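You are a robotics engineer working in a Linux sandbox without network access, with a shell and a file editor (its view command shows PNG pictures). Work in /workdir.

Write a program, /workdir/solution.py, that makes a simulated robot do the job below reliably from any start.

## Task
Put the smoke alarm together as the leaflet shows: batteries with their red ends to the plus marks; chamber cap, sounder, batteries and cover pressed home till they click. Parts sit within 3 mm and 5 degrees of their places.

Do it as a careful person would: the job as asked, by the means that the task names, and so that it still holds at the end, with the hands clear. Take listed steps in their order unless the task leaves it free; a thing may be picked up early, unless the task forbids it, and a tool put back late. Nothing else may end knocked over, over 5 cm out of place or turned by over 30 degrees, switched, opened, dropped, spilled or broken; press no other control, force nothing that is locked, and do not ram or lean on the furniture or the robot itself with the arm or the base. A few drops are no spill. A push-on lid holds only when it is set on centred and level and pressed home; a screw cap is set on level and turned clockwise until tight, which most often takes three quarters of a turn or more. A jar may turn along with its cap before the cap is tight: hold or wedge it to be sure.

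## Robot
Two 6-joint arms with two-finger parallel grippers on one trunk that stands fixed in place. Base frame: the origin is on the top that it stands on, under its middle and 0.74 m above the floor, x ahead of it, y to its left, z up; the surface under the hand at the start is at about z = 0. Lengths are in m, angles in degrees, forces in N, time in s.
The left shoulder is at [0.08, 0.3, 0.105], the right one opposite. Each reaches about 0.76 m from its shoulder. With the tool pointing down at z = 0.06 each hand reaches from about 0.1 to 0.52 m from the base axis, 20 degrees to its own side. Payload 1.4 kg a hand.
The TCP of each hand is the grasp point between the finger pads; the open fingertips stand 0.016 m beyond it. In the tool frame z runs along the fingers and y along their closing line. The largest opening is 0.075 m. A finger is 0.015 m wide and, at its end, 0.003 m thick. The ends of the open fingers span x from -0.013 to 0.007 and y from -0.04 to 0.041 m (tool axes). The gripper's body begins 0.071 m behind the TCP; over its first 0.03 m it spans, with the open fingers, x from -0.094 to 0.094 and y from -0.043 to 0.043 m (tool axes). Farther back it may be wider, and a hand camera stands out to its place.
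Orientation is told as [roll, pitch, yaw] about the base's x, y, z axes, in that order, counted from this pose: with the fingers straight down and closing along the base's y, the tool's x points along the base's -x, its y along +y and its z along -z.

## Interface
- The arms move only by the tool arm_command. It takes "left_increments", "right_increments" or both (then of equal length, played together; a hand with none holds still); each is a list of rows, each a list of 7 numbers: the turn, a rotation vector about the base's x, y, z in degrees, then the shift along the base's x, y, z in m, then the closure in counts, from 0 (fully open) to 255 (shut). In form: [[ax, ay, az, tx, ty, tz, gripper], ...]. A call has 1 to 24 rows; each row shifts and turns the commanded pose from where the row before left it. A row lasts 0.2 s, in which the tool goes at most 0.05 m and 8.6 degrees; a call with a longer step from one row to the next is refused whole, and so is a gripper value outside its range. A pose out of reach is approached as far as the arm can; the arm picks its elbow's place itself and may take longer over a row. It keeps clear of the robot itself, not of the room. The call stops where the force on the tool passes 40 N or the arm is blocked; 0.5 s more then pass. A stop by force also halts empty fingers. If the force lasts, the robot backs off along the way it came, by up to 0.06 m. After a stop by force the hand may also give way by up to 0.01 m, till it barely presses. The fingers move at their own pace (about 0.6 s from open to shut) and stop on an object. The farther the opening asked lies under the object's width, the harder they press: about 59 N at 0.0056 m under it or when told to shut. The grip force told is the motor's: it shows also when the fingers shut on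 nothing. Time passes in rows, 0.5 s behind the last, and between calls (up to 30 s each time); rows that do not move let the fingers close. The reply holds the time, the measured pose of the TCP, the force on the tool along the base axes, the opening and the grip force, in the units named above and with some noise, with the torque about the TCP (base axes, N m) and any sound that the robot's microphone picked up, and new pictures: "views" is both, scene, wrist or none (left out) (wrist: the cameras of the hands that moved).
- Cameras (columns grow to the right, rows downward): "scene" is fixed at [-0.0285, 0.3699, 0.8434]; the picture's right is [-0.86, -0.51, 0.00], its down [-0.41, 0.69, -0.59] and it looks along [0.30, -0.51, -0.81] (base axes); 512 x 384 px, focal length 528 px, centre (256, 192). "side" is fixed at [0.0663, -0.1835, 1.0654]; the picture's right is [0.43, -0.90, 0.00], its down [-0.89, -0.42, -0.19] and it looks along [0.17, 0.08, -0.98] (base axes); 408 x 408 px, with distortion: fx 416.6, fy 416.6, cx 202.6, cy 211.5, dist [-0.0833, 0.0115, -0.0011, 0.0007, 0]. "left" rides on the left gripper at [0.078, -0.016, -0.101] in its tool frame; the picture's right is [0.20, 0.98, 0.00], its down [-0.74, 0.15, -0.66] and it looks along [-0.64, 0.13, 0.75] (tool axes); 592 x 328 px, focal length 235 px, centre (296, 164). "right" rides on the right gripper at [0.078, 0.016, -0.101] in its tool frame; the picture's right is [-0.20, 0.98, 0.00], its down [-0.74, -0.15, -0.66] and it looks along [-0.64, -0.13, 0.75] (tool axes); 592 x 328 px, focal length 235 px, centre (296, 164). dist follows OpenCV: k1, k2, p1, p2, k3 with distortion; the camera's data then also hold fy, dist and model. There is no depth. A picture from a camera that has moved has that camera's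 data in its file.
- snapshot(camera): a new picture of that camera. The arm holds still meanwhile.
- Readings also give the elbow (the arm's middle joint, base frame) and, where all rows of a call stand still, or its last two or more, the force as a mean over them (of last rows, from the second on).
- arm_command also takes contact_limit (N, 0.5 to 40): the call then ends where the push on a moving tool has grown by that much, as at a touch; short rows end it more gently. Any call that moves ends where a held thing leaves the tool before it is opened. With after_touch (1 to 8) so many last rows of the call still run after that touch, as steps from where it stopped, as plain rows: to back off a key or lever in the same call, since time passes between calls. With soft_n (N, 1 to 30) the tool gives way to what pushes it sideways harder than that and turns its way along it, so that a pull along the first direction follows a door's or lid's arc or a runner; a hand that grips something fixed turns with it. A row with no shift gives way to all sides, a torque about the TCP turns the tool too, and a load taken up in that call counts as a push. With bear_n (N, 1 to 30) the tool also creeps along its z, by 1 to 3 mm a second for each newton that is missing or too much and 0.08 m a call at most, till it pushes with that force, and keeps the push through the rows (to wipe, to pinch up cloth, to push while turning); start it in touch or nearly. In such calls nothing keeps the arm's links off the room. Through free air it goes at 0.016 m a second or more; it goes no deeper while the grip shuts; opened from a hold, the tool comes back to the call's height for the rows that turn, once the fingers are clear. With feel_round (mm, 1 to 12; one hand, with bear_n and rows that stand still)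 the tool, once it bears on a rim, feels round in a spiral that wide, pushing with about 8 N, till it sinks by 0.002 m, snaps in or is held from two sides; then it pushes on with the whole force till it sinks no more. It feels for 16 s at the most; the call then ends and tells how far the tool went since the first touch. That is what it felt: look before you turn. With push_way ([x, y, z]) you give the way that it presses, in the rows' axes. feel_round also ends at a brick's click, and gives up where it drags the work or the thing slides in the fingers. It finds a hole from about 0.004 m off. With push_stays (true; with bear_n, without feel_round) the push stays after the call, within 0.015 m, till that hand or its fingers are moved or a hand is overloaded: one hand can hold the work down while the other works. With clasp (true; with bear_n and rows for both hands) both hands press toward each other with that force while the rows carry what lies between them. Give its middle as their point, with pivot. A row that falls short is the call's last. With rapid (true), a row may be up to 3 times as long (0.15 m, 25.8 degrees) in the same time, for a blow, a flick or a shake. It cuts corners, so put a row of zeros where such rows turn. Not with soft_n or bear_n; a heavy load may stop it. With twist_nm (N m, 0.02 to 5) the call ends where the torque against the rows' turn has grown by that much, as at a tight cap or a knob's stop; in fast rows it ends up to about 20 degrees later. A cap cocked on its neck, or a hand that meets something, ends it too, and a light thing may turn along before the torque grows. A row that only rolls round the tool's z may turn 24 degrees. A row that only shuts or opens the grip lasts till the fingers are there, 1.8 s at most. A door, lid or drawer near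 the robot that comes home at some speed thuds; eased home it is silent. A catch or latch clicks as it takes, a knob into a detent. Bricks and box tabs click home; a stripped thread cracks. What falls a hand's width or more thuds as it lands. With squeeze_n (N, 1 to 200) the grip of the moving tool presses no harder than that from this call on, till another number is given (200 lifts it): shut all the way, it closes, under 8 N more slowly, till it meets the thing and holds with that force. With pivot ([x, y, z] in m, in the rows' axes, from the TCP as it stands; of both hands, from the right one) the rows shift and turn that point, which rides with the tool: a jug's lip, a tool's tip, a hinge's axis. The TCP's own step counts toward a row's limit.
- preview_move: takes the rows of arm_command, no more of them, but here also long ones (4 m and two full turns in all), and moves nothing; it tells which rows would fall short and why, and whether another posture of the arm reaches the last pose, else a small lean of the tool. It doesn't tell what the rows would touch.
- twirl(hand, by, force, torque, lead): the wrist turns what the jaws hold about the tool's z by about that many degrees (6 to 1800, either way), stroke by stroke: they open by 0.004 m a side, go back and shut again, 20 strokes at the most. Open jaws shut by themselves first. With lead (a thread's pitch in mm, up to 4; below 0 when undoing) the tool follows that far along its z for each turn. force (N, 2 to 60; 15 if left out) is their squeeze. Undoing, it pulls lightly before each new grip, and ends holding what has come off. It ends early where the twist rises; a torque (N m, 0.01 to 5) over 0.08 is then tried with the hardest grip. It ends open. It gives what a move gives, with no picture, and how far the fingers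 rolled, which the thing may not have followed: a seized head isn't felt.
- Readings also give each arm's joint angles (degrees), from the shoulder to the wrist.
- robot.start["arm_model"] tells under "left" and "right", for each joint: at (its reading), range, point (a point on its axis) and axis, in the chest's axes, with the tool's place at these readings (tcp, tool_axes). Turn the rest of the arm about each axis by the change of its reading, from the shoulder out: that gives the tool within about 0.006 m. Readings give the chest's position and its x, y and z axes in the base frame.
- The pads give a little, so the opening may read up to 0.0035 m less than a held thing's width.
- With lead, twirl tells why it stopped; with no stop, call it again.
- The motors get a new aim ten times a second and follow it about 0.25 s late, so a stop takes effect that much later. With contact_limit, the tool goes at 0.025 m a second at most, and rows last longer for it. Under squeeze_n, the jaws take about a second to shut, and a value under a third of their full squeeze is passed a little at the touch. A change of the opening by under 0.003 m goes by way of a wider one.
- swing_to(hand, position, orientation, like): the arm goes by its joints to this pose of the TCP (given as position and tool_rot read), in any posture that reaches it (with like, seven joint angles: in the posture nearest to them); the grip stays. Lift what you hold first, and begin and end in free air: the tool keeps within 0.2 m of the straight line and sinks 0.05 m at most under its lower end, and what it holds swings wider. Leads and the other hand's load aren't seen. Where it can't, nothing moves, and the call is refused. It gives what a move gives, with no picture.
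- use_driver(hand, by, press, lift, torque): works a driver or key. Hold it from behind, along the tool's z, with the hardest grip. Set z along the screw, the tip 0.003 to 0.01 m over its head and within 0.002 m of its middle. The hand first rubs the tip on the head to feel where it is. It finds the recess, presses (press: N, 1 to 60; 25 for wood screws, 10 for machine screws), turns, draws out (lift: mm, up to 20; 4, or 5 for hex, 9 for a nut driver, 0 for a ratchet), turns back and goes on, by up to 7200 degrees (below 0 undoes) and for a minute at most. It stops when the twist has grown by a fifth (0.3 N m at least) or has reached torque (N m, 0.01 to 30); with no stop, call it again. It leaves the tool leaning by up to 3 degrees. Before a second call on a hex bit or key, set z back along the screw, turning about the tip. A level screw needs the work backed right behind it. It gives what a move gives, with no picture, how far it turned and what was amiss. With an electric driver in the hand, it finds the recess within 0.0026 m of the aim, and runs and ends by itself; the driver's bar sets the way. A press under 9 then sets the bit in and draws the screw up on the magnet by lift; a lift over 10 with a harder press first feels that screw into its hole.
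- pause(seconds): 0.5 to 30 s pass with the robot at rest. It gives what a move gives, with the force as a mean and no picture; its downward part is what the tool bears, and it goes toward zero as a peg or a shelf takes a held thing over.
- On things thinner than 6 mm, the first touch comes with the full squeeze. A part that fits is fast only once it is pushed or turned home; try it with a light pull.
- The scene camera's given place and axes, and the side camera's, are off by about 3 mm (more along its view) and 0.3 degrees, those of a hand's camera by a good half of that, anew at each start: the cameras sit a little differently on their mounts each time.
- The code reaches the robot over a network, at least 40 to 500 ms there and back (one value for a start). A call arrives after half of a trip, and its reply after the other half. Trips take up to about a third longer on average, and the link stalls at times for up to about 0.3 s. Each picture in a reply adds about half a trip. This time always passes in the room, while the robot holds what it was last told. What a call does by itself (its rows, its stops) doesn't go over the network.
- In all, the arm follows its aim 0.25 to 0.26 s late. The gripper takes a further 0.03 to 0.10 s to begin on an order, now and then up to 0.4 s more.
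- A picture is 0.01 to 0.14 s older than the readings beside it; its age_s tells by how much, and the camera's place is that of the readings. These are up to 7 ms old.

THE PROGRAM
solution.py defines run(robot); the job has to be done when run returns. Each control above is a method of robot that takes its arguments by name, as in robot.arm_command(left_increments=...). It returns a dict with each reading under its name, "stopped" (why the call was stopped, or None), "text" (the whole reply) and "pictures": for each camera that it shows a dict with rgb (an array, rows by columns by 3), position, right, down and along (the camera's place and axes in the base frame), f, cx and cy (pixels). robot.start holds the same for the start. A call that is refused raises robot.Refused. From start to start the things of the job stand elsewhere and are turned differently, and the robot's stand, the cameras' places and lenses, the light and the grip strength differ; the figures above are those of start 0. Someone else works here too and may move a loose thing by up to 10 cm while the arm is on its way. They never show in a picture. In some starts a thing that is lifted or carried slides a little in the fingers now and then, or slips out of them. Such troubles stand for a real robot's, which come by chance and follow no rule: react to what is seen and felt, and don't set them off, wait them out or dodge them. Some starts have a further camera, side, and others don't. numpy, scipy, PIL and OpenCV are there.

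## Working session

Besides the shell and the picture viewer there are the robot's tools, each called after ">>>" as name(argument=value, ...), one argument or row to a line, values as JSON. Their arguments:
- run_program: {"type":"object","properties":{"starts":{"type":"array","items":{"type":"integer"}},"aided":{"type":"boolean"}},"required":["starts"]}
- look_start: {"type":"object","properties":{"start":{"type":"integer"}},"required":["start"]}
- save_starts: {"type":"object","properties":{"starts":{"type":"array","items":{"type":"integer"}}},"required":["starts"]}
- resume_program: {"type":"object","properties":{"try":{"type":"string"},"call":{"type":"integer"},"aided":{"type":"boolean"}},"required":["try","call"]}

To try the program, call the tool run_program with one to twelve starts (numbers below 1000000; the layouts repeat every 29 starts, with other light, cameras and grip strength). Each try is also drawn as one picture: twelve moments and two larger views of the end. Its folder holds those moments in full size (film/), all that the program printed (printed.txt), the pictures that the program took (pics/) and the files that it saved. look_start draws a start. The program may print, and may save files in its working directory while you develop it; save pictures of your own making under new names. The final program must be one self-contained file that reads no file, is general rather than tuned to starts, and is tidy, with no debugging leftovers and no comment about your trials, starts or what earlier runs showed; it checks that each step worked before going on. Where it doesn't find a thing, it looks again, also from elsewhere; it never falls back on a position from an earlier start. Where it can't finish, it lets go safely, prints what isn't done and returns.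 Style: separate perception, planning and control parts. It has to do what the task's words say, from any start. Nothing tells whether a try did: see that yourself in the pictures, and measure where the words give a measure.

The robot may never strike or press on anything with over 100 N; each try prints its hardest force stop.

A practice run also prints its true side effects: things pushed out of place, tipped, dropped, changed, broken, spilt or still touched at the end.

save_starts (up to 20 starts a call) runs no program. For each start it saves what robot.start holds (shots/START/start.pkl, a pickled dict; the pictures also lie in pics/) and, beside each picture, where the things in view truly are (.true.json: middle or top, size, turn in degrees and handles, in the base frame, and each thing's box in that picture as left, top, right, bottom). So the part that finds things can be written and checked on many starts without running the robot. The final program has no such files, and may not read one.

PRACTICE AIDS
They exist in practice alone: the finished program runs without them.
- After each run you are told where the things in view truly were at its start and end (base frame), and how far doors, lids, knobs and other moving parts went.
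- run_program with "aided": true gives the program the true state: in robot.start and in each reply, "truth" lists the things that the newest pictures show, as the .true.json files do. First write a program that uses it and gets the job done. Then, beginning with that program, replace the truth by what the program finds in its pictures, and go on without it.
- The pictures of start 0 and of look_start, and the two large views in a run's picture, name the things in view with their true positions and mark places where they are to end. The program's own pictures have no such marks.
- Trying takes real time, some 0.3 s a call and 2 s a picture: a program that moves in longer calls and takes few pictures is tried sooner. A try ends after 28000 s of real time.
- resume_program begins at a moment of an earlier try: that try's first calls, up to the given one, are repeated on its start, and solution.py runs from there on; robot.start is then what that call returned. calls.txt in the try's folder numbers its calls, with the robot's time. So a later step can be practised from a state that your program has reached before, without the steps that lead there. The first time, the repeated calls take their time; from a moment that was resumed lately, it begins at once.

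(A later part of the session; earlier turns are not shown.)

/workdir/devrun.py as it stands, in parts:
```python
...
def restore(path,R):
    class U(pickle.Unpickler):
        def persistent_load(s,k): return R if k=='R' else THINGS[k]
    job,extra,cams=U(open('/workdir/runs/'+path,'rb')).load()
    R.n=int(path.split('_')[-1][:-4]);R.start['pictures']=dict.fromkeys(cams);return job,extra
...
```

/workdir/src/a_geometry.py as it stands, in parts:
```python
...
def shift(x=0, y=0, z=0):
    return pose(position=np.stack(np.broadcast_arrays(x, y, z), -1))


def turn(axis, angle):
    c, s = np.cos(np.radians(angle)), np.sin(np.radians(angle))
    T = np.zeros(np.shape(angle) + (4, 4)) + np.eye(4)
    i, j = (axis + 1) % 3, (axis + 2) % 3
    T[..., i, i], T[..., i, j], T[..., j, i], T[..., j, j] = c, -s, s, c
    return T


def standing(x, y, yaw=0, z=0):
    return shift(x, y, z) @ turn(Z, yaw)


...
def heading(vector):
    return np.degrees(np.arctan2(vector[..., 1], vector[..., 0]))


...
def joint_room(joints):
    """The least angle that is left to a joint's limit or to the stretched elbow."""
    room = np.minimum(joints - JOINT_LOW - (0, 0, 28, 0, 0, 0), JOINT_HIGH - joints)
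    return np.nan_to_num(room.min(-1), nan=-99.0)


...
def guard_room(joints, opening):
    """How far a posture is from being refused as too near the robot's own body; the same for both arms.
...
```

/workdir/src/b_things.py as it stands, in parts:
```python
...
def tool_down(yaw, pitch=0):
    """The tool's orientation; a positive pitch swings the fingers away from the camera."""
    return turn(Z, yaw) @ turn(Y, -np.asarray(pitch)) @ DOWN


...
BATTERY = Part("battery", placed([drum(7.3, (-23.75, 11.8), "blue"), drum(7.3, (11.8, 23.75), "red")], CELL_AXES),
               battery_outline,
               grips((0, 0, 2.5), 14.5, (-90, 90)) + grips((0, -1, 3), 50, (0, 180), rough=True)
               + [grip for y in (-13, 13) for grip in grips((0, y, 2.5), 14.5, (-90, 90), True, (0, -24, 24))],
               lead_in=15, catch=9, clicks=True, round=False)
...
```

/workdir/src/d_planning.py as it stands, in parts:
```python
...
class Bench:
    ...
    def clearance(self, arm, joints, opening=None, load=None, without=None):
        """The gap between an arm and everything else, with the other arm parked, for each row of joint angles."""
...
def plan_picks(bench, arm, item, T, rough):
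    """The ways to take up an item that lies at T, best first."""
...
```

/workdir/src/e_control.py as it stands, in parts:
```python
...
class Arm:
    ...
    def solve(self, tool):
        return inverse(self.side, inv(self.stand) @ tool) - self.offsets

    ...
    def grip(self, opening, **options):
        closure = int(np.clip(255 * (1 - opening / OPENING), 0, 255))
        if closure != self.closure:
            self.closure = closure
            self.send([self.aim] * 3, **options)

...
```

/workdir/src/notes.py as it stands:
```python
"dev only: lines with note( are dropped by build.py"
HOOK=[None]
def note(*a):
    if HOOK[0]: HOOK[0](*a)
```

>>> run_program(
  starts=[25,7,12,17,5,14,3,19],
  aided=true,
)

```text
start 25: the program ran to its end; ended at 581 s after 314 calls; force stops 0; side effects: none; picture: runs/024_start25/film.png
truly, at the start (base frame, m): circuit board middle [0.181, 0.184, 0.013], turned -10.0 degrees; insect screen middle [0.09, -0.034, 0.005], turned -92.0 degrees; red test plunger middle [0.105, -0.111, 0.022], turned 139.0 degrees; chamber cap middle [0.153, -0.17, 0.006], turned 112.0 degrees; sounder middle [0.305, -0.008, 0.008], turned -19.0 degrees; blue battery middle [0.356, -0.494, 0.007], turned 14.0 degrees; blue battery middle [0.421, -0.475, 0.007], turned -60.0 degrees; alarm cover middle [0.266, -0.632, 0.027], turned -90.0 degrees; battery rest middle [0.265, -0.425, 0.006], turned -90.0 degrees; leaflet middle [0.623, -0.183, 0.133], turned -88.0 degrees
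truly, at the end (base frame, m): circuit board middle [0.321, -0.241, 0.043], turned -90.0 degrees; insect screen middle [0.321, -0.273, 0.042], turned -107.0 degrees; red test plunger middle [0.32, -0.24, 0.058], turned 141.0 degrees; chamber cap middle [0.321, -0.273, 0.053], turned 84.0 degrees; sounder middle [0.321, -0.209, 0.04], turned -34.0 degrees; blue battery middle [0.276, -0.24, 0.037], turned -91.0 degrees; blue battery middle [0.364, -0.24, 0.037], turned -91.0 degrees; alarm cover middle [0.32, -0.24, 0.049], turned 31.0 degrees; battery rest middle [0.265, -0.425, 0.006], turned -90.0 degrees
Setback: there is no room for the hand at the circuit board.

start 7: the program ran to its end; ended at 745 s after 409 calls; force stops 0; side effects: none; picture: runs/024_start7/film.png
truly, at the start (base frame, m): circuit board middle [0.379, 0.615, 0.013], turned -34.0 degrees; insect screen middle [0.345, 0.469, 0.005], turned 16.0 degrees; red test plunger middle [0.208, 0.338, 0.022], turned 128.0 degrees; chamber cap middle [0.57, 0.414, 0.006], turned -90.0 degrees; sounder middle [0.313, 0.402, 0.008], turned -141.0 degrees; blue battery middle [0.098, -0.005, 0.007], turned -140.0 degrees; blue battery middle [0.135, 0.174, 0.007], turned 112.0 degrees; alarm cover middle [0.438, -0.205, 0.027], turned 128.0 degrees; battery rest middle [0.265, 0.025, 0.006], turned -90.0 degrees; white pizza box lid flap middle [0.21, -0.682, 0.002], turned to 0.0 degrees (shut 90.0, open 0.0)
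truly, at the end (base frame, m): circuit board middle [0.32, 0.21, 0.043], turned -91.0 degrees; red test plunger middle [0.32, 0.21, 0.058], turned 22.0 degrees; sounder middle [0.32, 0.242, 0.04], turned -127.0 degrees; alarm cover middle [0.32, 0.21, 0.049], turned -171.0 degrees; battery rest middle [0.265, 0.025, 0.006], turned -90.0 degrees; white pizza box lid flap middle [0.21, -0.682, 0.002], turned to 0.0 degrees (shut 90.0, open 0.0)
truly, parts that move: white pizza box lid flap turns from 90 (shut) to 0 (open) degrees: 0 at the start, 0 to 0 on the way, 0 at the end
Setback: there is no room for the hand at the battery.
Setback: the cover slipped out of the fingers.

start 12: the program ran to its end; ended at 487 s after 287 calls; force stops 0; side effects: none; picture: runs/024_start12/film.png
truly, at the start (base frame, m): circuit board middle [0.189, 0.034, 0.013], turned -156.0 degrees; insect screen middle [0.046, -0.175, 0.005], turned -90.0 degrees; red test plunger middle [0.101, -0.063, 0.022], turned 109.0 degrees; chamber cap middle [0.329, 0.036, 0.006], turned -162.0 degrees; sounder middle [0.082, 0.09, 0.008], turned 163.0 degrees; blue battery middle [0.242, -0.445, 0.007], turned 151.0 degrees; blue battery middle [0.304, -0.337, 0.007], turned -52.0 degrees; alarm cover middle [0.296, -0.591, 0.027], turned 160.0 degrees; leaflet middle [0.519, -0.107, 0.133], turned -88.0 degrees; battery rest middle [0.165, -0.375, 0.006], turned -90.0 degrees
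truly, at the end (base frame, m): circuit board middle [0.221, -0.191, 0.043], turned -90.0 degrees; insect screen middle [0.221, -0.222, 0.042], turned -104.0 degrees; red test plunger middle [0.221, -0.19, 0.058], turned 108.0 degrees; chamber cap middle [0.221, -0.223, 0.053], turned 167.0 degrees; sounder middle [0.221, -0.159, 0.04], turned 43.0 degrees; blue battery middle [0.176, -0.19, 0.038], turned -90.0 degrees; blue battery middle [0.264, -0.19, 0.038], turned -90.0 degrees; alarm cover middle [0.22, -0.19, 0.049], turned -79.0 degrees; battery rest middle [0.165, -0.375, 0.006], turned -90.0 degrees; leaflet middle [0.519, -0.107, 0.133], turned -88.0 degrees
Setback: the battery is not where it was.

start 17: the program ran to its end; ended at 747 s after 352 calls; force stops 0; side effects: none; picture: runs/024_start17/film.png
truly, at the start (base frame, m): circuit board middle [0.239, 0.163, 0.013], turned 124.0 degrees; insect screen middle [0.444, -0.072, 0.005], turned 49.0 degrees; red test plunger middle [0.392, -0.004, 0.022], turned -136.0 degrees; chamber cap middle [0.379, 0.238, 0.006], turned -56.0 degrees; sounder middle [0.308, -0.013, 0.008], turned -71.0 degrees; blue battery middle [0.133, -0.308, 0.007], turned 94.0 degrees; blue battery middle [0.162, -0.134, 0.007], turned 124.0 degrees; alarm cover middle [0.531, -0.474, 0.027], turned -123.0 degrees; battery rest middle [0.265, -0.375, 0.006], turned -90.0 degrees; leaflet middle [0.604, -0.141, 0.133], turned -86.0 degrees
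truly, at the end (base frame, m): circuit board middle [0.319, -0.191, 0.043], turned -90.0 degrees; insect screen middle [0.318, -0.222, 0.042], turned 35.0 degrees; red test plunger middle [0.32, -0.191, 0.058], turned -105.0 degrees; chamber cap middle [0.319, -0.223, 0.053], turned -177.0 degrees; sounder middle [0.319, -0.159, 0.04], turned -86.0 degrees; blue battery middle [0.133, -0.308, 0.007], turned 94.0 degrees; blue battery middle [0.364, -0.19, 0.037], turned -90.0 degrees; alarm cover middle [0.531, -0.474, 0.027], turned -123.0 degrees; battery rest middle [0.265, -0.375, 0.006], turned -90.0 degrees
Setback: the battery seems to be out of reach.
Setback: the battery seems to be out of reach.
Setback: the battery seems to be out of reach.
Setback: the battery seems to be out of reach.
Setback: the battery seems to be out of reach.
Setback: the battery seems to be out of reach.
Setback: the battery seems to be out of reach.
Setback: the battery seems to be out of reach.
Setback: the battery seems to be out of reach.
Setback: the battery seems to be out of reach.
Setback: the battery seems to be out of reach.
Setback: the battery seems to be out of reach.
Setback: the battery seems to be out of reach.
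Setback: the battery seems to be out of reach.
FAILED a_geometry.Setback: the battery could not be fitted

start 5: the program ran to its end; ended at 619 s after 348 calls; force stops 0; side effects: none; picture: runs/024_start5/film.png
truly, at the start (base frame, m): circuit board middle [0.247, 0.485, 0.013], turned -113.0 degrees; insect screen middle [0.407, 0.461, 0.005], turned 108.0 degrees; red test plunger middle [0.222, 0.394, 0.022], turned 165.0 degrees; chamber cap middle [0.174, 0.601, 0.006], turned 155.0 degrees; sounder middle [0.34, 0.431, 0.008], turned 67.0 degrees; blue battery middle [0.447, 0.04, 0.007], turned 33.0 degrees; blue battery middle [0.144, 0.204, 0.007], turned 95.0 degrees; alarm cover middle [0.277, -0.177, 0.027], turned -153.0 degrees; battery rest middle [0.265, 0.025, 0.006], turned -90.0 degrees
truly, at the end (base frame, m): circuit board middle [0.319, 0.209, 0.043], turned -90.0 degrees; insect screen middle [0.319, 0.177, 0.042], turned 32.0 degrees; red test plunger middle [0.319, 0.209, 0.058], turned 46.0 degrees; chamber cap middle [0.319, 0.177, 0.053], turned 49.0 degrees; sounder middle [0.319, 0.241, 0.04], turned 67.0 degrees; blue battery middle [0.364, 0.21, 0.037], turned -90.0 degrees; blue battery middle [0.276, 0.21, 0.038], turned -90.0 degrees; alarm cover middle [0.32, 0.21, 0.049], turned 117.0 degrees; battery rest middle [0.265, 0.025, 0.006], turned -90.0 degrees; white pizza box lid flap middle [0.21, -0.682, 0.002], turned to 0.0 degrees (shut 90.0, open 0.0); leaflet middle [0.592, 0.326, 0.133], turned -96.0 degrees
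truly, parts that move: white pizza box lid flap turns from 90 (shut) to 0 (open) degrees: 0 at the start, 0 to 0 on the way, 0 at the end
Setback: the sounder lies otherwise than thought.
Setback: the battery lies otherwise than thought.
Setback: the left arm was stopped on its way.

start 14: the program ran to its end; ended at 452 s after 278 calls; force stops 0; side effects: none; picture: runs/024_start14/film.png
truly, at the start (base frame, m): circuit board middle [0.298, -0.008, 0.013], turned -21.0 degrees; insect screen middle [0.125, -0.17, 0.005], turned 54.0 degrees; red test plunger middle [0.184, 0.115, 0.022], turned -47.0 degrees; chamber cap middle [0.408, -0.063, 0.006], turned -72.0 degrees; sounder middle [0.307, -0.084, 0.008], turned -126.0 degrees; blue battery middle [0.144, -0.269, 0.007], turned -21.0 degrees; blue battery middle [0.452, -0.335, 0.007], turned -131.0 degrees; alarm cover middle [0.414, -0.497, 0.027], turned -86.0 degrees; battery rest middle [0.265, -0.425, 0.006], turned -90.0 degrees; leaflet middle [0.622, -0.217, 0.133], turned -93.0 degrees
truly, at the end (base frame, m): circuit board middle [0.321, -0.24, 0.043], turned -90.0 degrees; red test plunger middle [0.32, -0.241, 0.058], turned 73.0 degrees; chamber cap middle [0.321, -0.272, 0.053], turned -88.0 degrees; sounder middle [0.321, -0.208, 0.04], turned -140.0 degrees; blue battery middle [0.276, -0.24, 0.038], turned -90.0 degrees; blue battery middle [0.364, -0.24, 0.037], turned -90.0 degrees; alarm cover middle [0.32, -0.24, 0.049], turned 49.0 degrees; battery rest middle [0.265, -0.425, 0.006], turned -90.0 degrees

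start 3: the program ran to its end; ended at 536 s after 291 calls; force stops 0; side effects: none; picture: runs/024_start3/film.png
truly, at the start (base frame, m): circuit board middle [0.294, 0.001, 0.013], turned -66.0 degrees; insect screen middle [0.184, -0.26, 0.005], turned -83.0 degrees; red test plunger middle [0.177, 0.164, 0.022], turned -141.0 degrees; chamber cap middle [0.44, 0.053, 0.006], turned -121.0 degrees; sounder middle [0.452, -0.339, 0.008], turned 1.0 degrees; blue battery middle [0.428, -0.398, 0.007], turned 68.0 degrees; blue battery middle [0.332, -0.425, 0.011], turned 127.0 degrees; alarm cover middle [0.427, -0.658, 0.027], turned -21.0 degrees; battery rest middle [0.317, -0.478, 0.006], turned -78.0 degrees; leaflet middle [0.603, -0.144, 0.133], turned -87.0 degrees
truly, at the end (base frame, m): circuit board middle [0.321, -0.24, 0.043], turned -90.0 degrees; insect screen middle [0.321, -0.272, 0.042], turned -23.0 degrees; red test plunger middle [0.32, -0.24, 0.058], turned -23.0 degrees; chamber cap middle [0.321, -0.272, 0.053], turned 90.0 degrees; sounder middle [0.321, -0.208, 0.04], turned 106.0 degrees; blue battery middle [0.364, -0.24, 0.037], turned -90.0 degrees; blue battery middle [0.276, -0.24, 0.037], turned -91.0 degrees; alarm cover middle [0.32, -0.24, 0.049], turned -35.0 degrees; battery rest middle [0.317, -0.478, 0.006], turned -77.0 degrees
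Setback: the insect screen is not where it was.

start 19: the program ran to its end; ended at 691 s after 339 calls; force stops 0; side effects: none; picture: runs/024_start19/film.png
truly, at the start (base frame, m): circuit board middle [0.146, 0.194, 0.013], turned -146.0 degrees; insect screen middle [0.45, -0.123, 0.005], turned 99.0 degrees; red test plunger middle [0.178, -0.179, 0.022], turned 37.0 degrees; chamber cap middle [0.45, -0.004, 0.006], turned 114.0 degrees; sounder middle [0.287, 0.046, 0.008], turned -14.0 degrees; blue battery middle [0.45, -0.194, 0.007], turned -27.0 degrees; blue battery middle [0.331, -0.407, 0.007], turned -179.0 degrees; alarm cover middle [0.198, -0.528, 0.027], turned 115.0 degrees; battery rest middle [0.265, -0.325, 0.006], turned -90.0 degrees; leaflet middle [0.595, -0.207, 0.133], turned -88.0 degrees
truly, at the end (base frame, m): circuit board middle [0.321, -0.141, 0.043], turned -90.0 degrees; insect screen middle [0.32, -0.172, 0.042], turned 23.0 degrees; red test plunger middle [0.32, -0.141, 0.058], turned 60.0 degrees; chamber cap middle [0.321, -0.173, 0.053], turned -6.0 degrees; sounder middle [0.321, -0.109, 0.04], turned -29.0 degrees; blue battery middle [0.364, -0.14, 0.037], turned -89.0 degrees; blue battery middle [0.276, -0.14, 0.037], turned -89.0 degrees; alarm cover middle [0.32, -0.14, 0.049], turned -125.0 degrees; battery rest middle [0.265, -0.325, 0.006], turned -90.0 degrees; leaflet middle [0.595, -0.207, 0.133], turned -88.0 degrees
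Setback: the right arm was stopped on its way.
```

```bash
cd /workdir; for s in 25 7 12 17 5 14 3 19; do echo "#### $s"; grep "PLAN\|Setback\|seated\|  ! \|END\|calibrated" runs/024_start$s/dev.txt | grep -v "heard: snap'\]$" | cut -c1-190; done
```

```text
#### 25
15 calibrated right [-0.65 -0.18  0.98 -1.92 -2.07  1.65 -3.12 -5.44  3.89 -0.28 -0.27]
27 calibrated left [ 0.67  0.5   0.64  1.98  1.5  -3.07 11.49 -2.57  0.39  0.24 -0.2 ]
27 t=95 cpu=61 PLAN left circuit board RELAY from [-138.  426.    0.] to [-140.  280.    0.] merit 21.6 open 55 tips [  0. -32.  12.] cost 0.0
51 t=162 cpu=69 PLAN right circuit board final from [-140.  280.    0.] to [ 0. -0. 31.] merit 21.1 open 55 tips [  0. -32.  12.] cost 0.0
54 Setback: there is no room for the hand at the circuit board
55 t=173 cpu=72 PLAN right circuit board final from [-140.  279.    4.] to [ 0. -0. 31.] merit 19.9 open 55 tips [  0. -32.  12.] cost 0.0
74    seated [-0.51 -0.59  2.09 -0.24  0.17  0.2 ] F [-0.6  0.1  1. ]
77 t=213 cpu=80 PLAN right insect screen final from [-231.  214.    0.] to [ -0. -32.  38.] merit 16.3 open 62 tips [0. 0. 2.] cost 0.0
104    seated [-0.82  0.31  2.47 -0.43 -0.28  0.37] F [ 0.9 -1.   4.9]
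107 t=261 cpu=88 PLAN right chamber cap final from [-168.   70.    0.] to [ -0. -32.  47.] merit 18.3 open 62 tips [0.  0.  3.5] cost 0.0
139    seated [ 0.17 -0.52 -0.51  0.26 -0.2  -0.18] F [-0.5 -1.4  1.6]
142 t=313 cpu=94 PLAN right sounder final from [-13. 232.   0.] to [-0. 32. 32.] merit 18.8 open 54 tips [0. 0. 4.] cost 0.0
174    seated [ 0.46 -0.21  1.6   0.3  -0.41 -0.55] F [-0.2  0.2  1.6]
177 t=365 cpu=98 PLAN right plunger final from [-217.  132.    0.] to [-0. -0. 36.] merit 21.2 open 40 tips [ 0.  0. 22.] cost 0.0
201    seated [ 0.09  0.24  0.73  0.39  0.14 -0.16] F [-0.6  1.   1.2]
204 t=407 cpu=103 PLAN right battery final from [ 100. -234.   -0.] to [44.  1. 30.] merit 17.8 open 38 tips [0.  0.  2.5] cost 0.0
236    seated [ 0.48  0.56  0.87  0.36 -0.5  -0.11] F [-0.1 -0.1  1.6]
239 t=462 cpu=109 PLAN right battery final from [  33. -259.   -0.] to [-44.   1.  30.] merit 17.6 open 38 tips [0.  0.  2.5] cost 0.0
275    seated [ 0.05  0.43  1.58 -0.05 -0.1  -0.37] F [-0.1 -1.4  1.9]
279 t=523 cpu=115 PLAN right cover final from [ -64. -405.   -0.] to [ 0.  0. 22.] merit 21.4 open 75 tips [ 0.  0. 42.] cost 0.0
309    seated [ 0.18  0.4   1.9   0.22 -0.25 -0.1 ] F [-1.9 -0.4  0.7]
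END calls 314 t 581.2 cpu 120.457026272
#### 7
15 calibrated left [-0.55 -0.13  0.67 -2.62 -3.06 -2.48 -8.91 -0.15  5.15  0.55 -0.04]
15 t=44 cpu=26 PLAN left circuit board final from [ 58. 406.   0.] to [ 0.  0. 31.] merit 20.1 open 55 tips [  0. -32.  12.] cost 0.0
38    seated [-0.34 -0.15  0.33  0.02 -0.1  -0.2 ] F [ 0.6 -0.2  2.1]
41 t=97 cpu=34 PLAN left insect screen final from [ 26. 260.   0.] to [ -0. -32.  38.] merit 18.2 open 62 tips [0. 0. 2.] cost 0.0
68    seated [-0.21 -0.65  1.74 -0.19 -0.27 -0.43] F [-0.7  0.1  3.1]
71 t=145 cpu=40 PLAN left chamber cap final from [256. 207.   0.] to [ -0. -32.  48.] merit 9.1 open 62 tips [0.  0.  3.5] cost 6.0
107    seated [-0.27 -2.19 -0.37  0.29 -0.58 -0.33] F [ 0.5 -0.8  3.5]
110 t=217 cpu=47 PLAN left sounder final from [ -8. 191.   0.] to [-0. 32. 33.] merit 18.4 open 54 tips [0. 0. 4.] cost 0.0
136    seated [ 0.25  0.09  0.64  0.02  0.02 -0.06] F [-1.4  0.6  0.4]
139 t=261 cpu=52 PLAN left plunger final from [-112.  126.   -0.] to [-0.  0. 37.] merit 21.0 open 40 tips [ 0.  0. 22.] cost 0.0
166    seated [ 0.43 -0.91  1.39 -0.06 -0.19 -0.04] F [0.  0.1 1.3]
169 t=306 cpu=61 PLAN left battery RELAY from [-185.  -34.   -0.] to [-140. -175.   -0.] merit 22.7 open 74 tips [ 0. -1.  3.] cost 2.0
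193 t=351 cpu=65 PLAN left battery final from [-140. -175.   -0.] to [44.  1. 30.] merit 17.8 open 38 tips [0.  0.  2.5] cost 0.0
229    seated [ 0.02  0.37  2.1   0.22  0.   -0.06] F [-1.6 -0.2  0.3]
232 t=415 cpu=72 PLAN left battery final from [-222. -214.   -0.] to [-44.   1.  30.] merit 4.6 open 24 tips [0.  0.  2.5] cost 6.0
235 Setback: there is no room for the hand at the battery
248 calibrated right [ 0.51 -0.36  0.29 -0.12  1.89 -0.05 -3.51  1.51 -2.56 -0.5  -0.76]
248 t=470 cpu=98 PLAN right battery RELAY from [-225. -215.    5.] to [-175. -210.   -0.] merit 21.2 open 38 tips [0.  0.  2.5] cost 0.0
275 t=530 cpu=104 PLAN left battery final from [-175. -210.   -0.] to [-44.   1.  30.] merit 18.6 open 38 tips [0.  0.  2.5] cost 0.0
308    seated [-0.18 -0.33  1.8   0.39 -0.17 -0.3 ] F [ 1.1 -0.7  0.1]
313 t=588 cpu=111 PLAN right cover RELAY from [ 114. -415.    0.] to [-105. -350.   -0.] merit 22.0 open 75 tips [ 0.  0. 42.] cost 0.0
338 t=628 cpu=114 PLAN left cover final from [-105. -350.   -0.] to [ 0.  0. 22.] merit 18.6 open 75 tips [ 0.  0. 42.] cost 0.0
353 Setback: the cover slipped out of the fingers
369 t=683 cpu=131 PLAN left cover final from [-102. -344.   -0.] to [ 0.  0. 22.] merit 18.3 open 75 tips [ 0.  0. 42.] cost 0.0
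404    seated [ 0.37 -0.06  2.12  0.46 -0.03  0.48] F [-0.1 -0.8 -0.8]
END calls 409 t 745.0 cpu 138.319212112
#### 12
16 calibrated right [ 0.74 -0.23 -0.88  3.35 -0.11 -0.36 11.5  -1.46 -5.48 -0.48  0.16]
16 t=46 cpu=25 PLAN right circuit board final from [-33. 224.  -0.] to [-0.  0. 31.] merit 18.6 open 55 tips [  0. -32.  12.] cost 2.0
43    seated [ 0.09 -0.2   0.7   0.01  0.21 -0.12] F [ 0.6 -0.1  1.1]
46 t=103 cpu=34 PLAN right insect screen final from [-175.   16.   -0.] to [  0. -32.  38.] merit 17.8 open 62 tips [0. 0. 2.] cost 0.0
73    seated [ 0.73  0.2   2.14  0.18 -0.03  0.66] F [0.3 0.6 0.8]
76 t=150 cpu=39 PLAN right chamber cap final from [111. 233.  -0.] to [  0. -32.  48.] merit 18.4 open 62 tips [0.  0.  3.5] cost 0.0
105    seated [ 0.14 -0.32  0.34 -0.32  0.32  0.05] F [-0.3  0.   2.7]
108 t=199 cpu=45 PLAN right sounder final from [-145.  283.    0.] to [ 0. 32. 33.] merit 18.0 open 54 tips [0. 0. 4.] cost 0.0
136    seated [-0.08  0.19  0.    0.03 -0.03  0.21] F [0.2 0.6 1.5]
139 t=250 cpu=49 PLAN right plunger final from [-124.  129.   -0.] to [ 0. -0. 37.] merit 21.4 open 40 tips [ 0.  0. 22.] cost 0.0
163    seated [-0.17  0.41 -0.22 -0.08  0.23 -0.2 ] F [-0.3  0.3  0.2]
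166 t=292 cpu=54 PLAN right battery final from [  86. -149.   -0.] to [44.  1. 30.] merit 16.2 open 38 tips [0.  0.  2.5] cost 0.0
198    seated [ 0.16 -0.62  0.64  0.18  0.29 -0.2 ] F [0.2 1.5 3.9]
201 t=347 cpu=60 PLAN right battery final from [  27. -262.   -0.] to [-44.   1.  30.] merit 17.0 open 38 tips [0.  0.  2.5] cost 0.0
204 Setback: the battery is not where it was
207 t=359 cpu=65 PLAN right battery final from [ 104. -262.   -0.] to [-44.   1.  30.] merit 17.1 open 38 tips [0.  0.  2.5] cost 0.0
241    seated [0.73 1.28 0.06 0.35 0.31 0.41] F [-0.1 -1.6  1.9]
245 t=419 cpu=73 PLAN right cover final from [  79. -410.   -0.] to [ 0.  0. 22.] merit 21.6 open 75 tips [ 0.  0. 42.] cost 0.0
282    seated [ 0.51  0.26  1.66  0.38 -0.11  0.07] F [-0.6 -0.6  0.3]
END calls 287 t 487.0 cpu 78.954518287
#### 17
15 calibrated right [-0.11  0.09  1.19  2.21 -1.41 -0.22 14.85 -3.76  2.57 -0.08 -0.18]
25 calibrated left [ -1.02   0.41   0.26  -3.82  -1.95   1.32 -17.66   2.08   3.18   0.55  -0.84]
25 t=94 cpu=59 PLAN left circuit board RELAY from [-80. 352.   0.] to [-140.  210.    0.] merit 20.4 open 55 tips [  0. -32.  12.] cost 0.0
49 t=168 cpu=67 PLAN right circuit board final from [-140.  210.    0.] to [ 0. -0. 31.] merit 20.9 open 55 tips [  0. -32.  12.] cost 0.0
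76    seated [ 0.67 -0.18  0.21 -0.02  0.14 -0.04] F [1.7 0.9 1. ]
79 t=223 cpu=75 PLAN right insect screen final from [125. 119.   0.] to [  0. -32.  38.] merit 17.3 open 62 tips [0. 0. 2.] cost 0.0
106    seated [ 0.24 -0.43  2.04 -0.2  -0.03 -0.09] F [2.3 1.6 0.7]
110 t=280 cpu=81 PLAN left chamber cap RELAY from [ 56. 431.   0.] to [-175.  175.    0.] merit 21.9 open 62 tips [0.  0.  3.5] cost 0.0
134 t=328 cpu=85 PLAN right chamber cap final from [-175.  175.    0.] to [  0. -32.  47.] merit 18.4 open 62 tips [0.  0.  3.5] cost 0.0
165    seated [ 0.17 -0.25  0.49  0.01 -0.56 -0.03] F [1.2 1.3 3.5]
168 t=388 cpu=92 PLAN right sounder final from [-12. 181.   0.] to [ 0. 32. 32.] merit 18.9 open 54 tips [0. 0. 4.] cost 0.0
196    seated [ 0.02 -0.24  0.99  0.22 -0.33  0.08] F [0.9 1.6 1.7]
199 t=444 cpu=97 PLAN right plunger final from [ 70. 189.   0.] to [ 0. -0. 37.] merit 21.2 open 40 tips [ 0.  0. 22.] cost 0.0
225    seated [ 0.5  -0.57  1.35 -0.07  0.13 -0.25] F [0.1 0.2 1.5]
228 t=493 cpu=102 PLAN right battery final from [-157.   56.    0.] to [44.  1. 30.] merit 17.3 open 38 tips [0.  0.  2.5] cost 0.0
263    seated [ 0.16  0.72  1.15  0.59 -0.05  0.25] F [0.2 0.4 4. ]
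266 Setback: the battery seems to be out of reach
278 Setback: the battery seems to be out of reach
284 Setback: the battery seems to be out of reach
290 Setback: the battery seems to be out of reach
296 Setback: the battery seems to be out of reach
302 Setback: the battery seems to be out of reach
308 Setback: the battery seems to be out of reach
314 Setback: the battery seems to be out of reach
320 Setback: the battery seems to be out of reach
326 Setback: the battery seems to be out of reach
332 Setback: the battery seems to be out of reach
338 Setback: the battery seems to be out of reach
344 Setback: the battery seems to be out of reach
350 Setback: the battery seems to be out of reach
    raise Setback("the %s could not be fitted" % part.name)
a_geometry.Setback: the battery could not be fitted
END calls 352 t 746.8 cpu 223.488922446
#### 5
15 calibrated left [-0.41 -0.02  0.69 -0.73 -0.81 -0.83  0.95  0.61  4.44  0.5  -0.05]
15 t=45 cpu=29 PLAN left circuit board final from [-71. 278.   0.] to [-0.  0. 31.] merit 20.3 open 55 tips [  0. -32.  12.] cost 0.0
37    seated [-0.4  -0.14 -0.23  0.23  0.17 -0.27] F [ 2.6 -0.8  0.9]
40 t=98 cpu=37 PLAN left insect screen final from [ 89. 254.   0.] to [ -0. -32.  37.] merit 18.1 open 62 tips [0. 0. 2.] cost 0.0
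66    seated [ 0.41  0.79  4.68 -0.33 -0.38 -0.03] F [-1.1  1.5  4. ]
69 t=146 cpu=48 PLAN left chamber cap final from [-148.  397.    0.] to [ -0. -32.  46.] merit 18.4 open 62 tips [0.  0.  3.5] cost 0.0
101    seated [ 0.06  0.07  1.42  0.04  0.13 -0.3 ] F [ 0.7 -0.6  3. ]
104 t=202 cpu=54 PLAN left sounder final from [ 21. 225.   0.] to [ 0. 32. 32.] merit 18.4 open 54 tips [0. 0. 4.] cost 0.0
107 Setback: the sounder lies otherwise than thought
108 t=211 cpu=55 PLAN left sounder final from [ 11. 284.   0.] to [ 0. 32. 32.] merit 18.4 open 54 tips [0. 0. 4.] cost 0.0
134    seated [ 0.17 -0.24  0.7   0.05 -0.09 -0.35] F [1.7 0.  0.4]
137 t=252 cpu=60 PLAN left plunger final from [-98. 181.   0.] to [-0. -0. 36.] merit 21.1 open 40 tips [ 0.  0. 22.] cost 0.0
160    seated [-0.03 -0.02  1.89  0.29  0.19 -0.12] F [-1.2  0.7  0.2]
163 t=294 cpu=64 PLAN left battery final from [ 118. -171.    0.] to [44.  1. 30.] merit 14.5 open 38 tips [0.  0.  2.5] cost 0.0
166 Setback: the battery lies otherwise than thought
167 t=302 cpu=66 PLAN left battery final from [ 126. -176.    0.] to [44.  1. 30.] merit 14.2 open 38 tips [0.  0.  2.5] cost 3.0
201    seated [-0.29  0.8   1.85  0.47  0.23  0.05] F [ 0.6 -0.2  1.3]
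204 t=359 cpu=77 PLAN left battery RELAY from [-177.   -6.   -0.] to [-175. -175.   -0.] merit 22.6 open 74 tips [ 0. -1.  3.] cost 2.0
224 t=399 cpu=80 PLAN left battery final from [-175. -175.   -0.] to [-44.   1.  30.] merit 18.4 open 38 tips [0.  0.  2.5] cost 0.0
256    seated [-0.04  1.87  2.5   0.09 -0.37 -0.22] F [-0.2 -0.8  0.2]
270 calibrated right [  0.95   0.97   0.3   -4.58   0.84   3.79 -11.65  -5.     4.14  -0.75  -1.45]
270 t=480 cpu=95 PLAN right cover RELAY from [ -56. -401.   -0.] to [-105. -350.   -0.] merit 21.8 open 75 tips [ 0.  0. 42.] cost 0.0
291 t=520 cpu=98 PLAN left cover final from [-105. -350.   -0.] to [ 0.  0. 22.] merit 17.2 open 75 tips [ 0.  0. 42.] cost 3.0
   ! 305 arm_command stopped in row 7 (left hand): the held thing left the tool; the commanded pose is now the measured one ['stopped in row 7 (left hand): the held thing left the tool; the 
305 Setback: the left arm was stopped on its way
313 t=556 cpu=107 PLAN left cover final from [-107. -349.   -0.] to [ 0.  0. 22.] merit 18.9 open 75 tips [ 0.  0. 42.] cost 0.0
343    seated [-0.04 -1.65  2.19 -0.13 -0.21 -0.18] F [3.2 0.3 5.8]
END calls 348 t 618.9 cpu 117.230862472
#### 14
15 calibrated right [-0.48  0.03  1.06 -1.82 -0.63  1.31  5.75  7.02  4.49 -0.28 -0.38]
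15 t=43 cpu=27 PLAN right circuit board final from [-20. 233.   0.] to [-0.  0. 31.] merit 21.1 open 55 tips [  0. -32.  12.] cost 0.0
40    seated [-0.17 -0.38  0.77  0.15  0.02 -0.27] F [ 0.4 -0.7  0.6]
43 t=98 cpu=36 PLAN right insect screen final from [-195.   70.    0.] to [ -0. -32.  38.] merit 17.6 open 62 tips [0. 0. 2.] cost 0.0
71    seated [-0.31  0.03  2.31 -0.33 -0.65 -0.14] F [-0.2  0.2  4.6]
74 t=148 cpu=45 PLAN right chamber cap final from [ 87. 177.  -0.] to [ -0. -32.  47.] merit 18.3 open 62 tips [0.  0.  3.5] cost 0.0
107    seated [ 0.91 -0.24  0.15 -0.    0.23 -0.14] F [-0.2  0.2  2.7]
110 t=201 cpu=51 PLAN right sounder final from [-14. 156.   0.] to [ 0. 32. 33.] merit 18.8 open 54 tips [0. 0. 4.] cost 0.0
136    seated [ 0.29 -0.12  0.46 -0.15  0.05  0.1 ] F [ 0.6 -0.5  2. ]
139 t=243 cpu=56 PLAN right plunger final from [-137.  355.    0.] to [-0. -0. 37.] merit 17.9 open 40 tips [ 0.  0. 22.] cost 0.0
166    seated [ 1.    0.42  0.28 -0.01  0.09 -0.26] F [-0.1  1.6  0.5]
169 t=288 cpu=61 PLAN right battery final from [132. -94.  -0.] to [44.  1. 30.] merit 14.3 open 38 tips [0.  0.  2.5] cost 3.0
202    seated [ 0.37  2.75 -1.24  1.08 -0.05 -0.04] F [-0.9 -0.5  2.3]
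205 t=340 cpu=67 PLAN right battery final from [-176.  -29.    0.] to [-44.   1.  30.] merit 13.4 open 38 tips [0.  0.  2.5] cost 3.0
236    seated [-0.13  0.31  2.26  0.71  0.31  0.77] F [-0.9  1.1  1.9]
240 t=392 cpu=74 PLAN right cover final from [  96. -260.   -0.] to [-0.  0. 22.] merit 20.8 open 75 tips [ 0.  0. 42.] cost 0.0
273    seated [ 0.62  0.25  1.57  0.45 -0.12  0.17] F [-0.8  0.9  1.4]
END calls 278 t 451.8 cpu 79.331918544
#### 3
15 calibrated right [ 1.11  0.26  0.64 -1.04  0.58 -3.05 -8.79 -0.12  3.38 -0.26 -0.46]
15 t=44 cpu=27 PLAN right circuit board final from [-24. 241.  -0.] to [ 0. -0. 31.] merit 20.3 open 55 tips [  0. -32.  12.] cost 0.0
40    seated [-0.15 -0.02  0.22  0.14  0.04 -0.19] F [ 0.8 -0.2  3. ]
43 t=102 cpu=35 PLAN right insect screen final from [125. 301.  -0.] to [ -0. -32.  38.] merit 11.6 open 62 tips [0. 0. 2.] cost 6.0
46 Setback: the insect screen is not where it was
49 t=114 cpu=43 PLAN right insect screen final from [-135.  -18.    0.] to [ -0. -32.  38.] merit 17.5 open 62 tips [0. 0. 2.] cost 0.0
72    seated [ 0.74  0.44  1.02  0.09 -0.28  0.18] F [-0.1 -0.7  2.6]
75 t=166 cpu=50 PLAN right chamber cap final from [120. 298.  -0.] to [ -0. -32.  47.] merit 14.2 open 62 tips [0.  0.  3.5] cost 0.0
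109    seated [ 0.75  0.03 -0.02  0.03  0.64 -0.11] F [-1.4 -0.2  2. ]
112 t=226 cpu=56 PLAN right sounder final from [132. -99.   0.] to [ 0. 32. 33.] merit 17.9 open 54 tips [0. 0. 4.] cost 0.0
141    seated [-0.08  0.07  0.42  0.13 -0.01  0.05] F [0.3 1.1 1. ]
144 t=281 cpu=61 PLAN right plunger final from [-135.  404.   -0.] to [-0.  0. 37.] merit 11.5 open 40 tips [ 0.  0. 22.] cost 6.0
170    seated [ 0.52 -0.01 -0.49 -0.49 -0.1  -0.1 ] F [-0.7  1.   1.4]
173 t=336 cpu=67 PLAN right battery final from [ 110. -160.    0.] to [44.  1. 30.] merit 17.1 open 38 tips [0.  0.  2.5] cost 0.0
210    seated [-0.06 -0.78  0.52  0.45 -0.15  0.36] F [-0.3  0.6  0.4]
213 t=403 cpu=74 PLAN right battery final from [   9. -188.    0.] to [-44.   1.  30.] merit 12.6 open 38 tips [0.  0.  2.5] cost 0.0
249    seated [-0.14  0.28  0.27  0.61  0.57  0.52] F [-0.9 -0.8  1.3]
253 t=471 cpu=83 PLAN right cover final from [ 102. -418.    0.] to [ 0.  0. 22.] merit 16.2 open 75 tips [ 0.  0. 42.] cost 3.0
286    seated [ 0.39  0.02  1.35  0.27 -0.06  0.28] F [-2.3  1.6  0.8]
END calls 291 t 535.9 cpu 88.006870063
#### 19
15 calibrated right [-1.08 -0.36  0.6   3.04 -2.61 -5.13 15.28  4.18 -1.75 -0.5  -0.31]
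15 t=44 cpu=26 PLAN right circuit board final from [-175.  334.    0.] to [ 0.  0. 31.] merit 9.9 open 55 tips [  0. -32.  12.] cost 6.0
   ! 18 arm_command None ["right hand out of reach, approached as far as the arm can: row 7 (row 7: the arm would meet the robot's body; short by 0.005 m and 1.0 degrees)"]
18 Setback: the right arm was stopped on its way
31 calibrated left [-0.15 -0.15  0.69 -3.14 -0.2  -2.19 -9.39  1.96  3.63  0.18 -0.37]
31 t=120 cpu=69 PLAN left circuit board RELAY from [-175.  334.    0.] to [-175.  140.    0.] merit 18.6 open 55 tips [  0. -32.  12.] cost 2.0
54 t=193 cpu=76 PLAN right circuit board final from [-175.  140.    0.] to [ 0.  0. 31.] merit 20.3 open 55 tips [  0. -32.  12.] cost 0.0
81    seated [ 0.02 -0.51  0.99  0.25  0.    0.  ] F [1.  0.1 5.2]
84 t=249 cpu=85 PLAN right insect screen final from [132.  18.  -0.] to [ -0. -32.  38.] merit 16.2 open 62 tips [0. 0. 2.] cost 0.0
109    seated [ 0.17  0.21  1.58  0.04 -0.07  0.2 ] F [ 0.1 -0.1  2.5]
112 t=298 cpu=90 PLAN right chamber cap final from [131. 136.  -0.] to [ -0. -32.  48.] merit 16.9 open 62 tips [0.  0.  3.5] cost 0.0
143    seated [-0.38 -0.67  0.77  0.3   0.13  1.1 ] F [1.8 1.6 5.6]
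146 t=353 cpu=96 PLAN right sounder final from [-35. 190.   0.] to [-0. 32. 33.] merit 18.9 open 54 tips [0. 0. 4.] cost 0.0
177    seated [-0.09 -0.19  0.93  0.25  0.11  0.62] F [ 1.2 -0.1  2.8]
180 t=407 cpu=101 PLAN right plunger final from [-139.  -37.    0.] to [-0. -0. 37.] merit 21.5 open 40 tips [ 0.  0. 22.] cost 0.0
208    seated [ 0.34  0.01 -1.25  0.06  0.77  0.32] F [2.6 2.1 2. ]
211 t=455 cpu=110 PLAN right battery RELAY from [127. -51.  -0.] to [  35. -175.   -0.] merit 19.1 open 38 tips [0.  0.  2.5] cost 3.0
235 t=502 cpu=114 PLAN right battery final from [  35. -175.   -0.] to [44.  1. 30.] merit 15.7 open 38 tips [0.  0.  2.5] cost 0.0
265    seated [ 1.11  3.23 -3.24  1.85  0.12  1.73] F [-0.4 -0.9  3.4]
268 t=561 cpu=123 PLAN right battery final from [  11. -270.   -0.] to [-44.   1.  30.] merit 16.8 open 38 tips [0.  0.  2.5] cost 0.0
299    seated [ 0.46  0.37  1.35  0.46 -0.22  0.75] F [1.3 1.2 3.4]
303 t=625 cpu=138 PLAN right cover final from [-124. -385.   -0.] to [-0.  0. 22.] merit 21.7 open 75 tips [ 0.  0. 42.] cost 0.0
334    seated [-0.05  0.38  2.24  0.49 -0.63  0.8 ] F [3.7 3.6 5.8]
END calls 339 t 691.1 cpu 142.988925459
```

```bash
cd /workdir
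ls runs/024_start17/; sed -n '/^266/,/^290/p' runs/024_start17/dev.txt | cut -c1-200; python3 t8.py 17; cat > q4.py <<'E'
import os;os.chdir('/workdir/tmp')
from devrun import *
class R: start={}
job,k=restore('024_start17/state_266.pkl',R)
b=job.bench
it=[i for i in b.items if i.thing is BATTERY and not i.fitted][0]
print(b.base[:3,3],it.T[:3,3],heading(it.T[:3,0]),it.doubt)
for name,T in (('est',it.T),('true',standing(133,-308,184))):
  for a in b.arms:
    for p in plan_picks(b,a,it,T,True)[:6]:
        q=a.solve(p.start@p.grip.T);print(name,a.name,'%.1f'%p.merit,p.grip.tips,p.grip.cost,p.opening,q,guard_room(q,p.opening),b.clearance(a,q,p.opening,NO_LOAD,it))
E
PYTHONPATH=/workdir python3 q4.py
```

```text
calls.txt
dev.txt
film
film.png
log.pkl
pics
printed.txt
solution.py
state_109.pkl
state_168.pkl
state_199.pkl
state_228.pkl
state_266.pkl
state_6.pkl
state_79.pkl
266  bearings [-0.67 -0.38 -0.25 -0.16 -0.02 -0.07]
266 look battery [-0.27 -0.88 -0.86  0.38 -0.01 -0.  ] 0.85 true [42.8  0.2 37. ] yaw -90.0 tilt 1
checkpoint 266
===== battery
266 Setback: the battery seems to be out of reach
273 stock seek battery:None cover:3(t0.9,d9) rest:5(t0.8,d5) leaflet:4
278 stock seek battery:3/-1(t0.3,d5) cover:4(t0.9,d7) rest:3(t0.8,d5) leaflet:0
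278 Setback: the battery seems to be out of reach
284 stock seek battery:3/-3(t0.8,d5) cover:4(t0.9,d7) rest:3(t0.8,d5) leaflet:0
284 Setback: the battery seems to be out of reach
290 stock seek battery:3/-2(t0.3,d5) cover:4(t0.9,d7) rest:3(t0.8,d5) leaflet:0
17 right 12s boa:10 scr:17 cap>RELAY-left:22 cap:18 sou:19 plu:20 bat:17 bat>RELAY-right:7 bat:17 cov:17Traceback (most recent call last):
  File "/workdir/q4.py", line 2, in <module>
    from devrun import *
  File "/workdir/devrun.py", line 3, in <module>
    from dv import *
  File "/workdir/dv.py", line 4, in <module>
    from c_perception import *
  File "/workdir/src/c_perception.py", line 1, in <module>
    from b_things import *  # BUILD-DROP
    ^^^^^^^^^^^^^^^^^^^^^^
  File "/workdir/src/b_things.py", line 1, in <module>
    from a_geometry import *  # BUILD-DROP
    ^^^^^^^^^^^^^^^^^^^^^^^^
  File "/workdir/src/a_geometry.py", line 7, in <module>
    import cv2
ModuleNotFoundError: No module named 'cv2'
```

View /workdir/runs/024_start17/film.png

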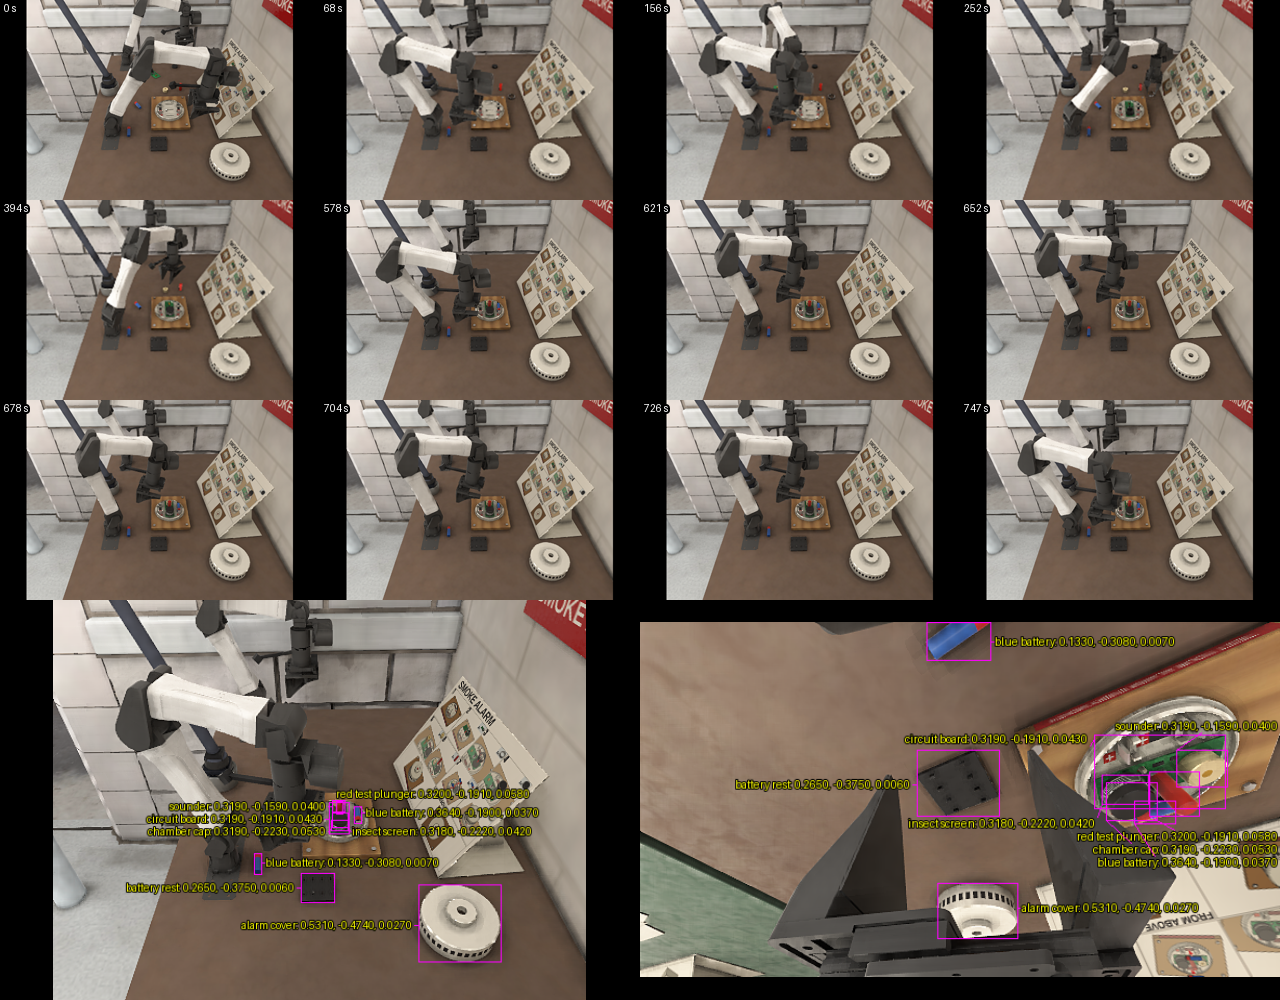

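```bash
cd /workdir; sed -i '1s/.*/import os,sys;sys.path.insert(0,"\/workdir");os.chdir("\/workdir\/tmp")/' q4.py; python3 q4.py; cat >> q4.py <<'E'
a=b.arms[1]
print('errors',a.errors, a.stand[:3,3])
for T in (it.T,standing(133,-308,184)):
  rows=[]
  for tips,width,yaws,skews in (((0,-1,3),50,(0,180),(0,-10,10)),((0,-13,2.5),14.5,(-90,90),range(-40,41,8)),((0,13,2.5),14.5,(-90,90),range(-40,41,8)),((0,18,2.5),14.5,(-90,90),range(-40,41,8)),((0,-18,2.5),14.5,(-90,90),range(-40,41,8)),((0,0,2.5),14.5,(-90,90),range(-40,41,8))):
    for yaw in yaws:
      for sk in skews:
        for pitch in range(-45,46,5):
         for roll in (-20,-10,0,10,20):
          G=shift(*tips)@tool_down(yaw+sk,pitch)@turn(X,roll)@shift(-3,0,-FINGERTIP)
          for arm in b.arms:
            q=arm.solve(T@G)
            if joint_room(q)>2:
                op=min(width+16,75);rows.append((min(float(b.clearance(arm,q,op,NO_LOAD,it)),20),arm.name,tips,yaw,sk,pitch,roll,float(joint_room(q)),float(guard_room(q,op))))
  rows.sort(key=lambda r:-min(r[0],r[-2]))
  for r in rows[:14]: print(*[np.round(x,1) if isinstance(x,float) else x for x in r])
  print('roll 0')
  for r in [r for r in rows if r[6]==0][:10]: print(*[np.round(x,1) if isinstance(x,float) else x for x in r])
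E
python3 q4.py | tail -52
```

```text
[ 321.17 -190.25   -0.  ] [ 134.12 -311.38    0.  ] 178.12527702507822 9.589745851174307
[ 321.17 -190.25   -0.  ] [ 134.12 -311.38    0.  ] 178.12527702507822 9.589745851174307
errors [-0.11  0.09  1.19  2.21 -1.41 -0.22 14.85 -3.76  2.57 -0.08 -0.18] [15.19 -4.3   4.52]
11.5 right (0, -18, 2.5) 90 40 -25 0 26.9 7.3
10.5 right (0, -18, 2.5) 90 32 -30 0 27.7 6.7
10.3 right (0, -18, 2.5) 90 40 -30 0 28.6 6.7
9.7 right (0, -13, 2.5) 90 32 -30 0 28.4 6.3
9.2 right (0, 13, 2.5) 90 40 -10 10 26.2 6.5
9.2 right (0, 13, 2.5) 90 32 -10 10 26.0 7.4
9.2 right (0, 18, 2.5) 90 24 -10 10 26.2 7.8
9.2 right (0, 18, 2.5) 90 32 -10 10 26.4 10.5
9.1 right (0, 13, 2.5) 90 32 -15 10 27.9 14.3
9.1 right (0, 18, 2.5) 90 32 -15 10 28.4 11.9
9.1 right (0, 13, 2.5) 90 24 -15 10 27.5 9.7
9.1 right (0, 13, 2.5) 90 40 -15 10 28.2 7.9
9.1 right (0, 18, 2.5) 90 24 -15 10 28.1 9.3
9.1 right (0, 0, 2.5) 90 32 -15 10 26.7 7.1
roll 0
11.5 right (0, -18, 2.5) 90 40 -25 0 26.9 7.3
10.5 right (0, -18, 2.5) 90 32 -30 0 27.7 6.7
10.3 right (0, -18, 2.5) 90 40 -30 0 28.6 6.7
9.7 right (0, -13, 2.5) 90 32 -30 0 28.4 6.3
8.0 right (0, -13, 2.5) 90 40 -20 0 25.5 5.5
7.7 right (0, -18, 2.5) 90 32 -25 0 25.7 5.3
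6.9 right (0, -13, 2.5) 90 32 -25 0 26.4 4.9
6.4 right (0, -13, 2.5) 90 32 -35 0 28.1 7.2
6.4 right (0, -13, 2.5) 90 40 -35 0 27.7 5.4
6.4 right (0, -18, 2.5) 90 40 -35 0 28.0 7.3
10.7 right (0, -18, 2.5) 90 32 -30 0 27.7 6.8
9.2 right (0, 18, 2.5) 90 32 -10 10 26.4 7.8
9.2 right (0, 18, 2.5) 90 24 -10 10 26.2 8.1
9.2 right (0, 13, 2.5) 90 32 -10 10 25.9 7.5
9.1 right (0, 0, 2.5) 90 40 -15 10 27.1 9.9
9.1 right (0, 18, 2.5) 90 24 -15 10 28.1 13.6
9.1 right (0, 13, 2.5) 90 16 -15 10 27.0 8.4
9.1 right (0, 18, 2.5) 90 32 -15 10 28.4 9.3
9.1 right (0, 13, 2.5) 90 24 -15 10 27.5 11.5
9.1 right (0, 13, 2.5) 90 32 -15 10 27.8 11.6
9.1 right (0, 18, 2.5) 90 16 -15 10 27.7 8.9
9.1 right (0, 0, 2.5) 90 32 -15 10 26.6 6.9
8.9 right (0, 13, 2.5) 90 16 -20 10 28.1 9.1
8.9 right (0, 0, 2.5) 90 40 -20 10 28.1 13.9
roll 0
10.7 right (0, -18, 2.5) 90 32 -30 0 27.7 6.8
8.8 right (0, -18, 2.5) 90 32 -25 0 25.8 5.9
7.9 right (0, -13, 2.5) 90 32 -25 0 26.4 5.4
6.4 right (0, -18, 2.5) 90 40 -35 0 27.9 4.8
6.4 right (0, -18, 2.5) 90 32 -35 0 28.3 6.6
6.4 right (0, -13, 2.5) 90 32 -35 0 28.0 4.9
6.1 right (0, -18, 2.5) 90 40 -25 0 26.9 4.6
6.1 right (0, -13, 2.5) 90 32 -30 0 28.4 4.5
5.2 right (0, -18, 2.5) 90 40 -20 0 25.0 4.1
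5.1 right (0, -18, 2.5) 90 40 -30 0 28.5 4.1
```

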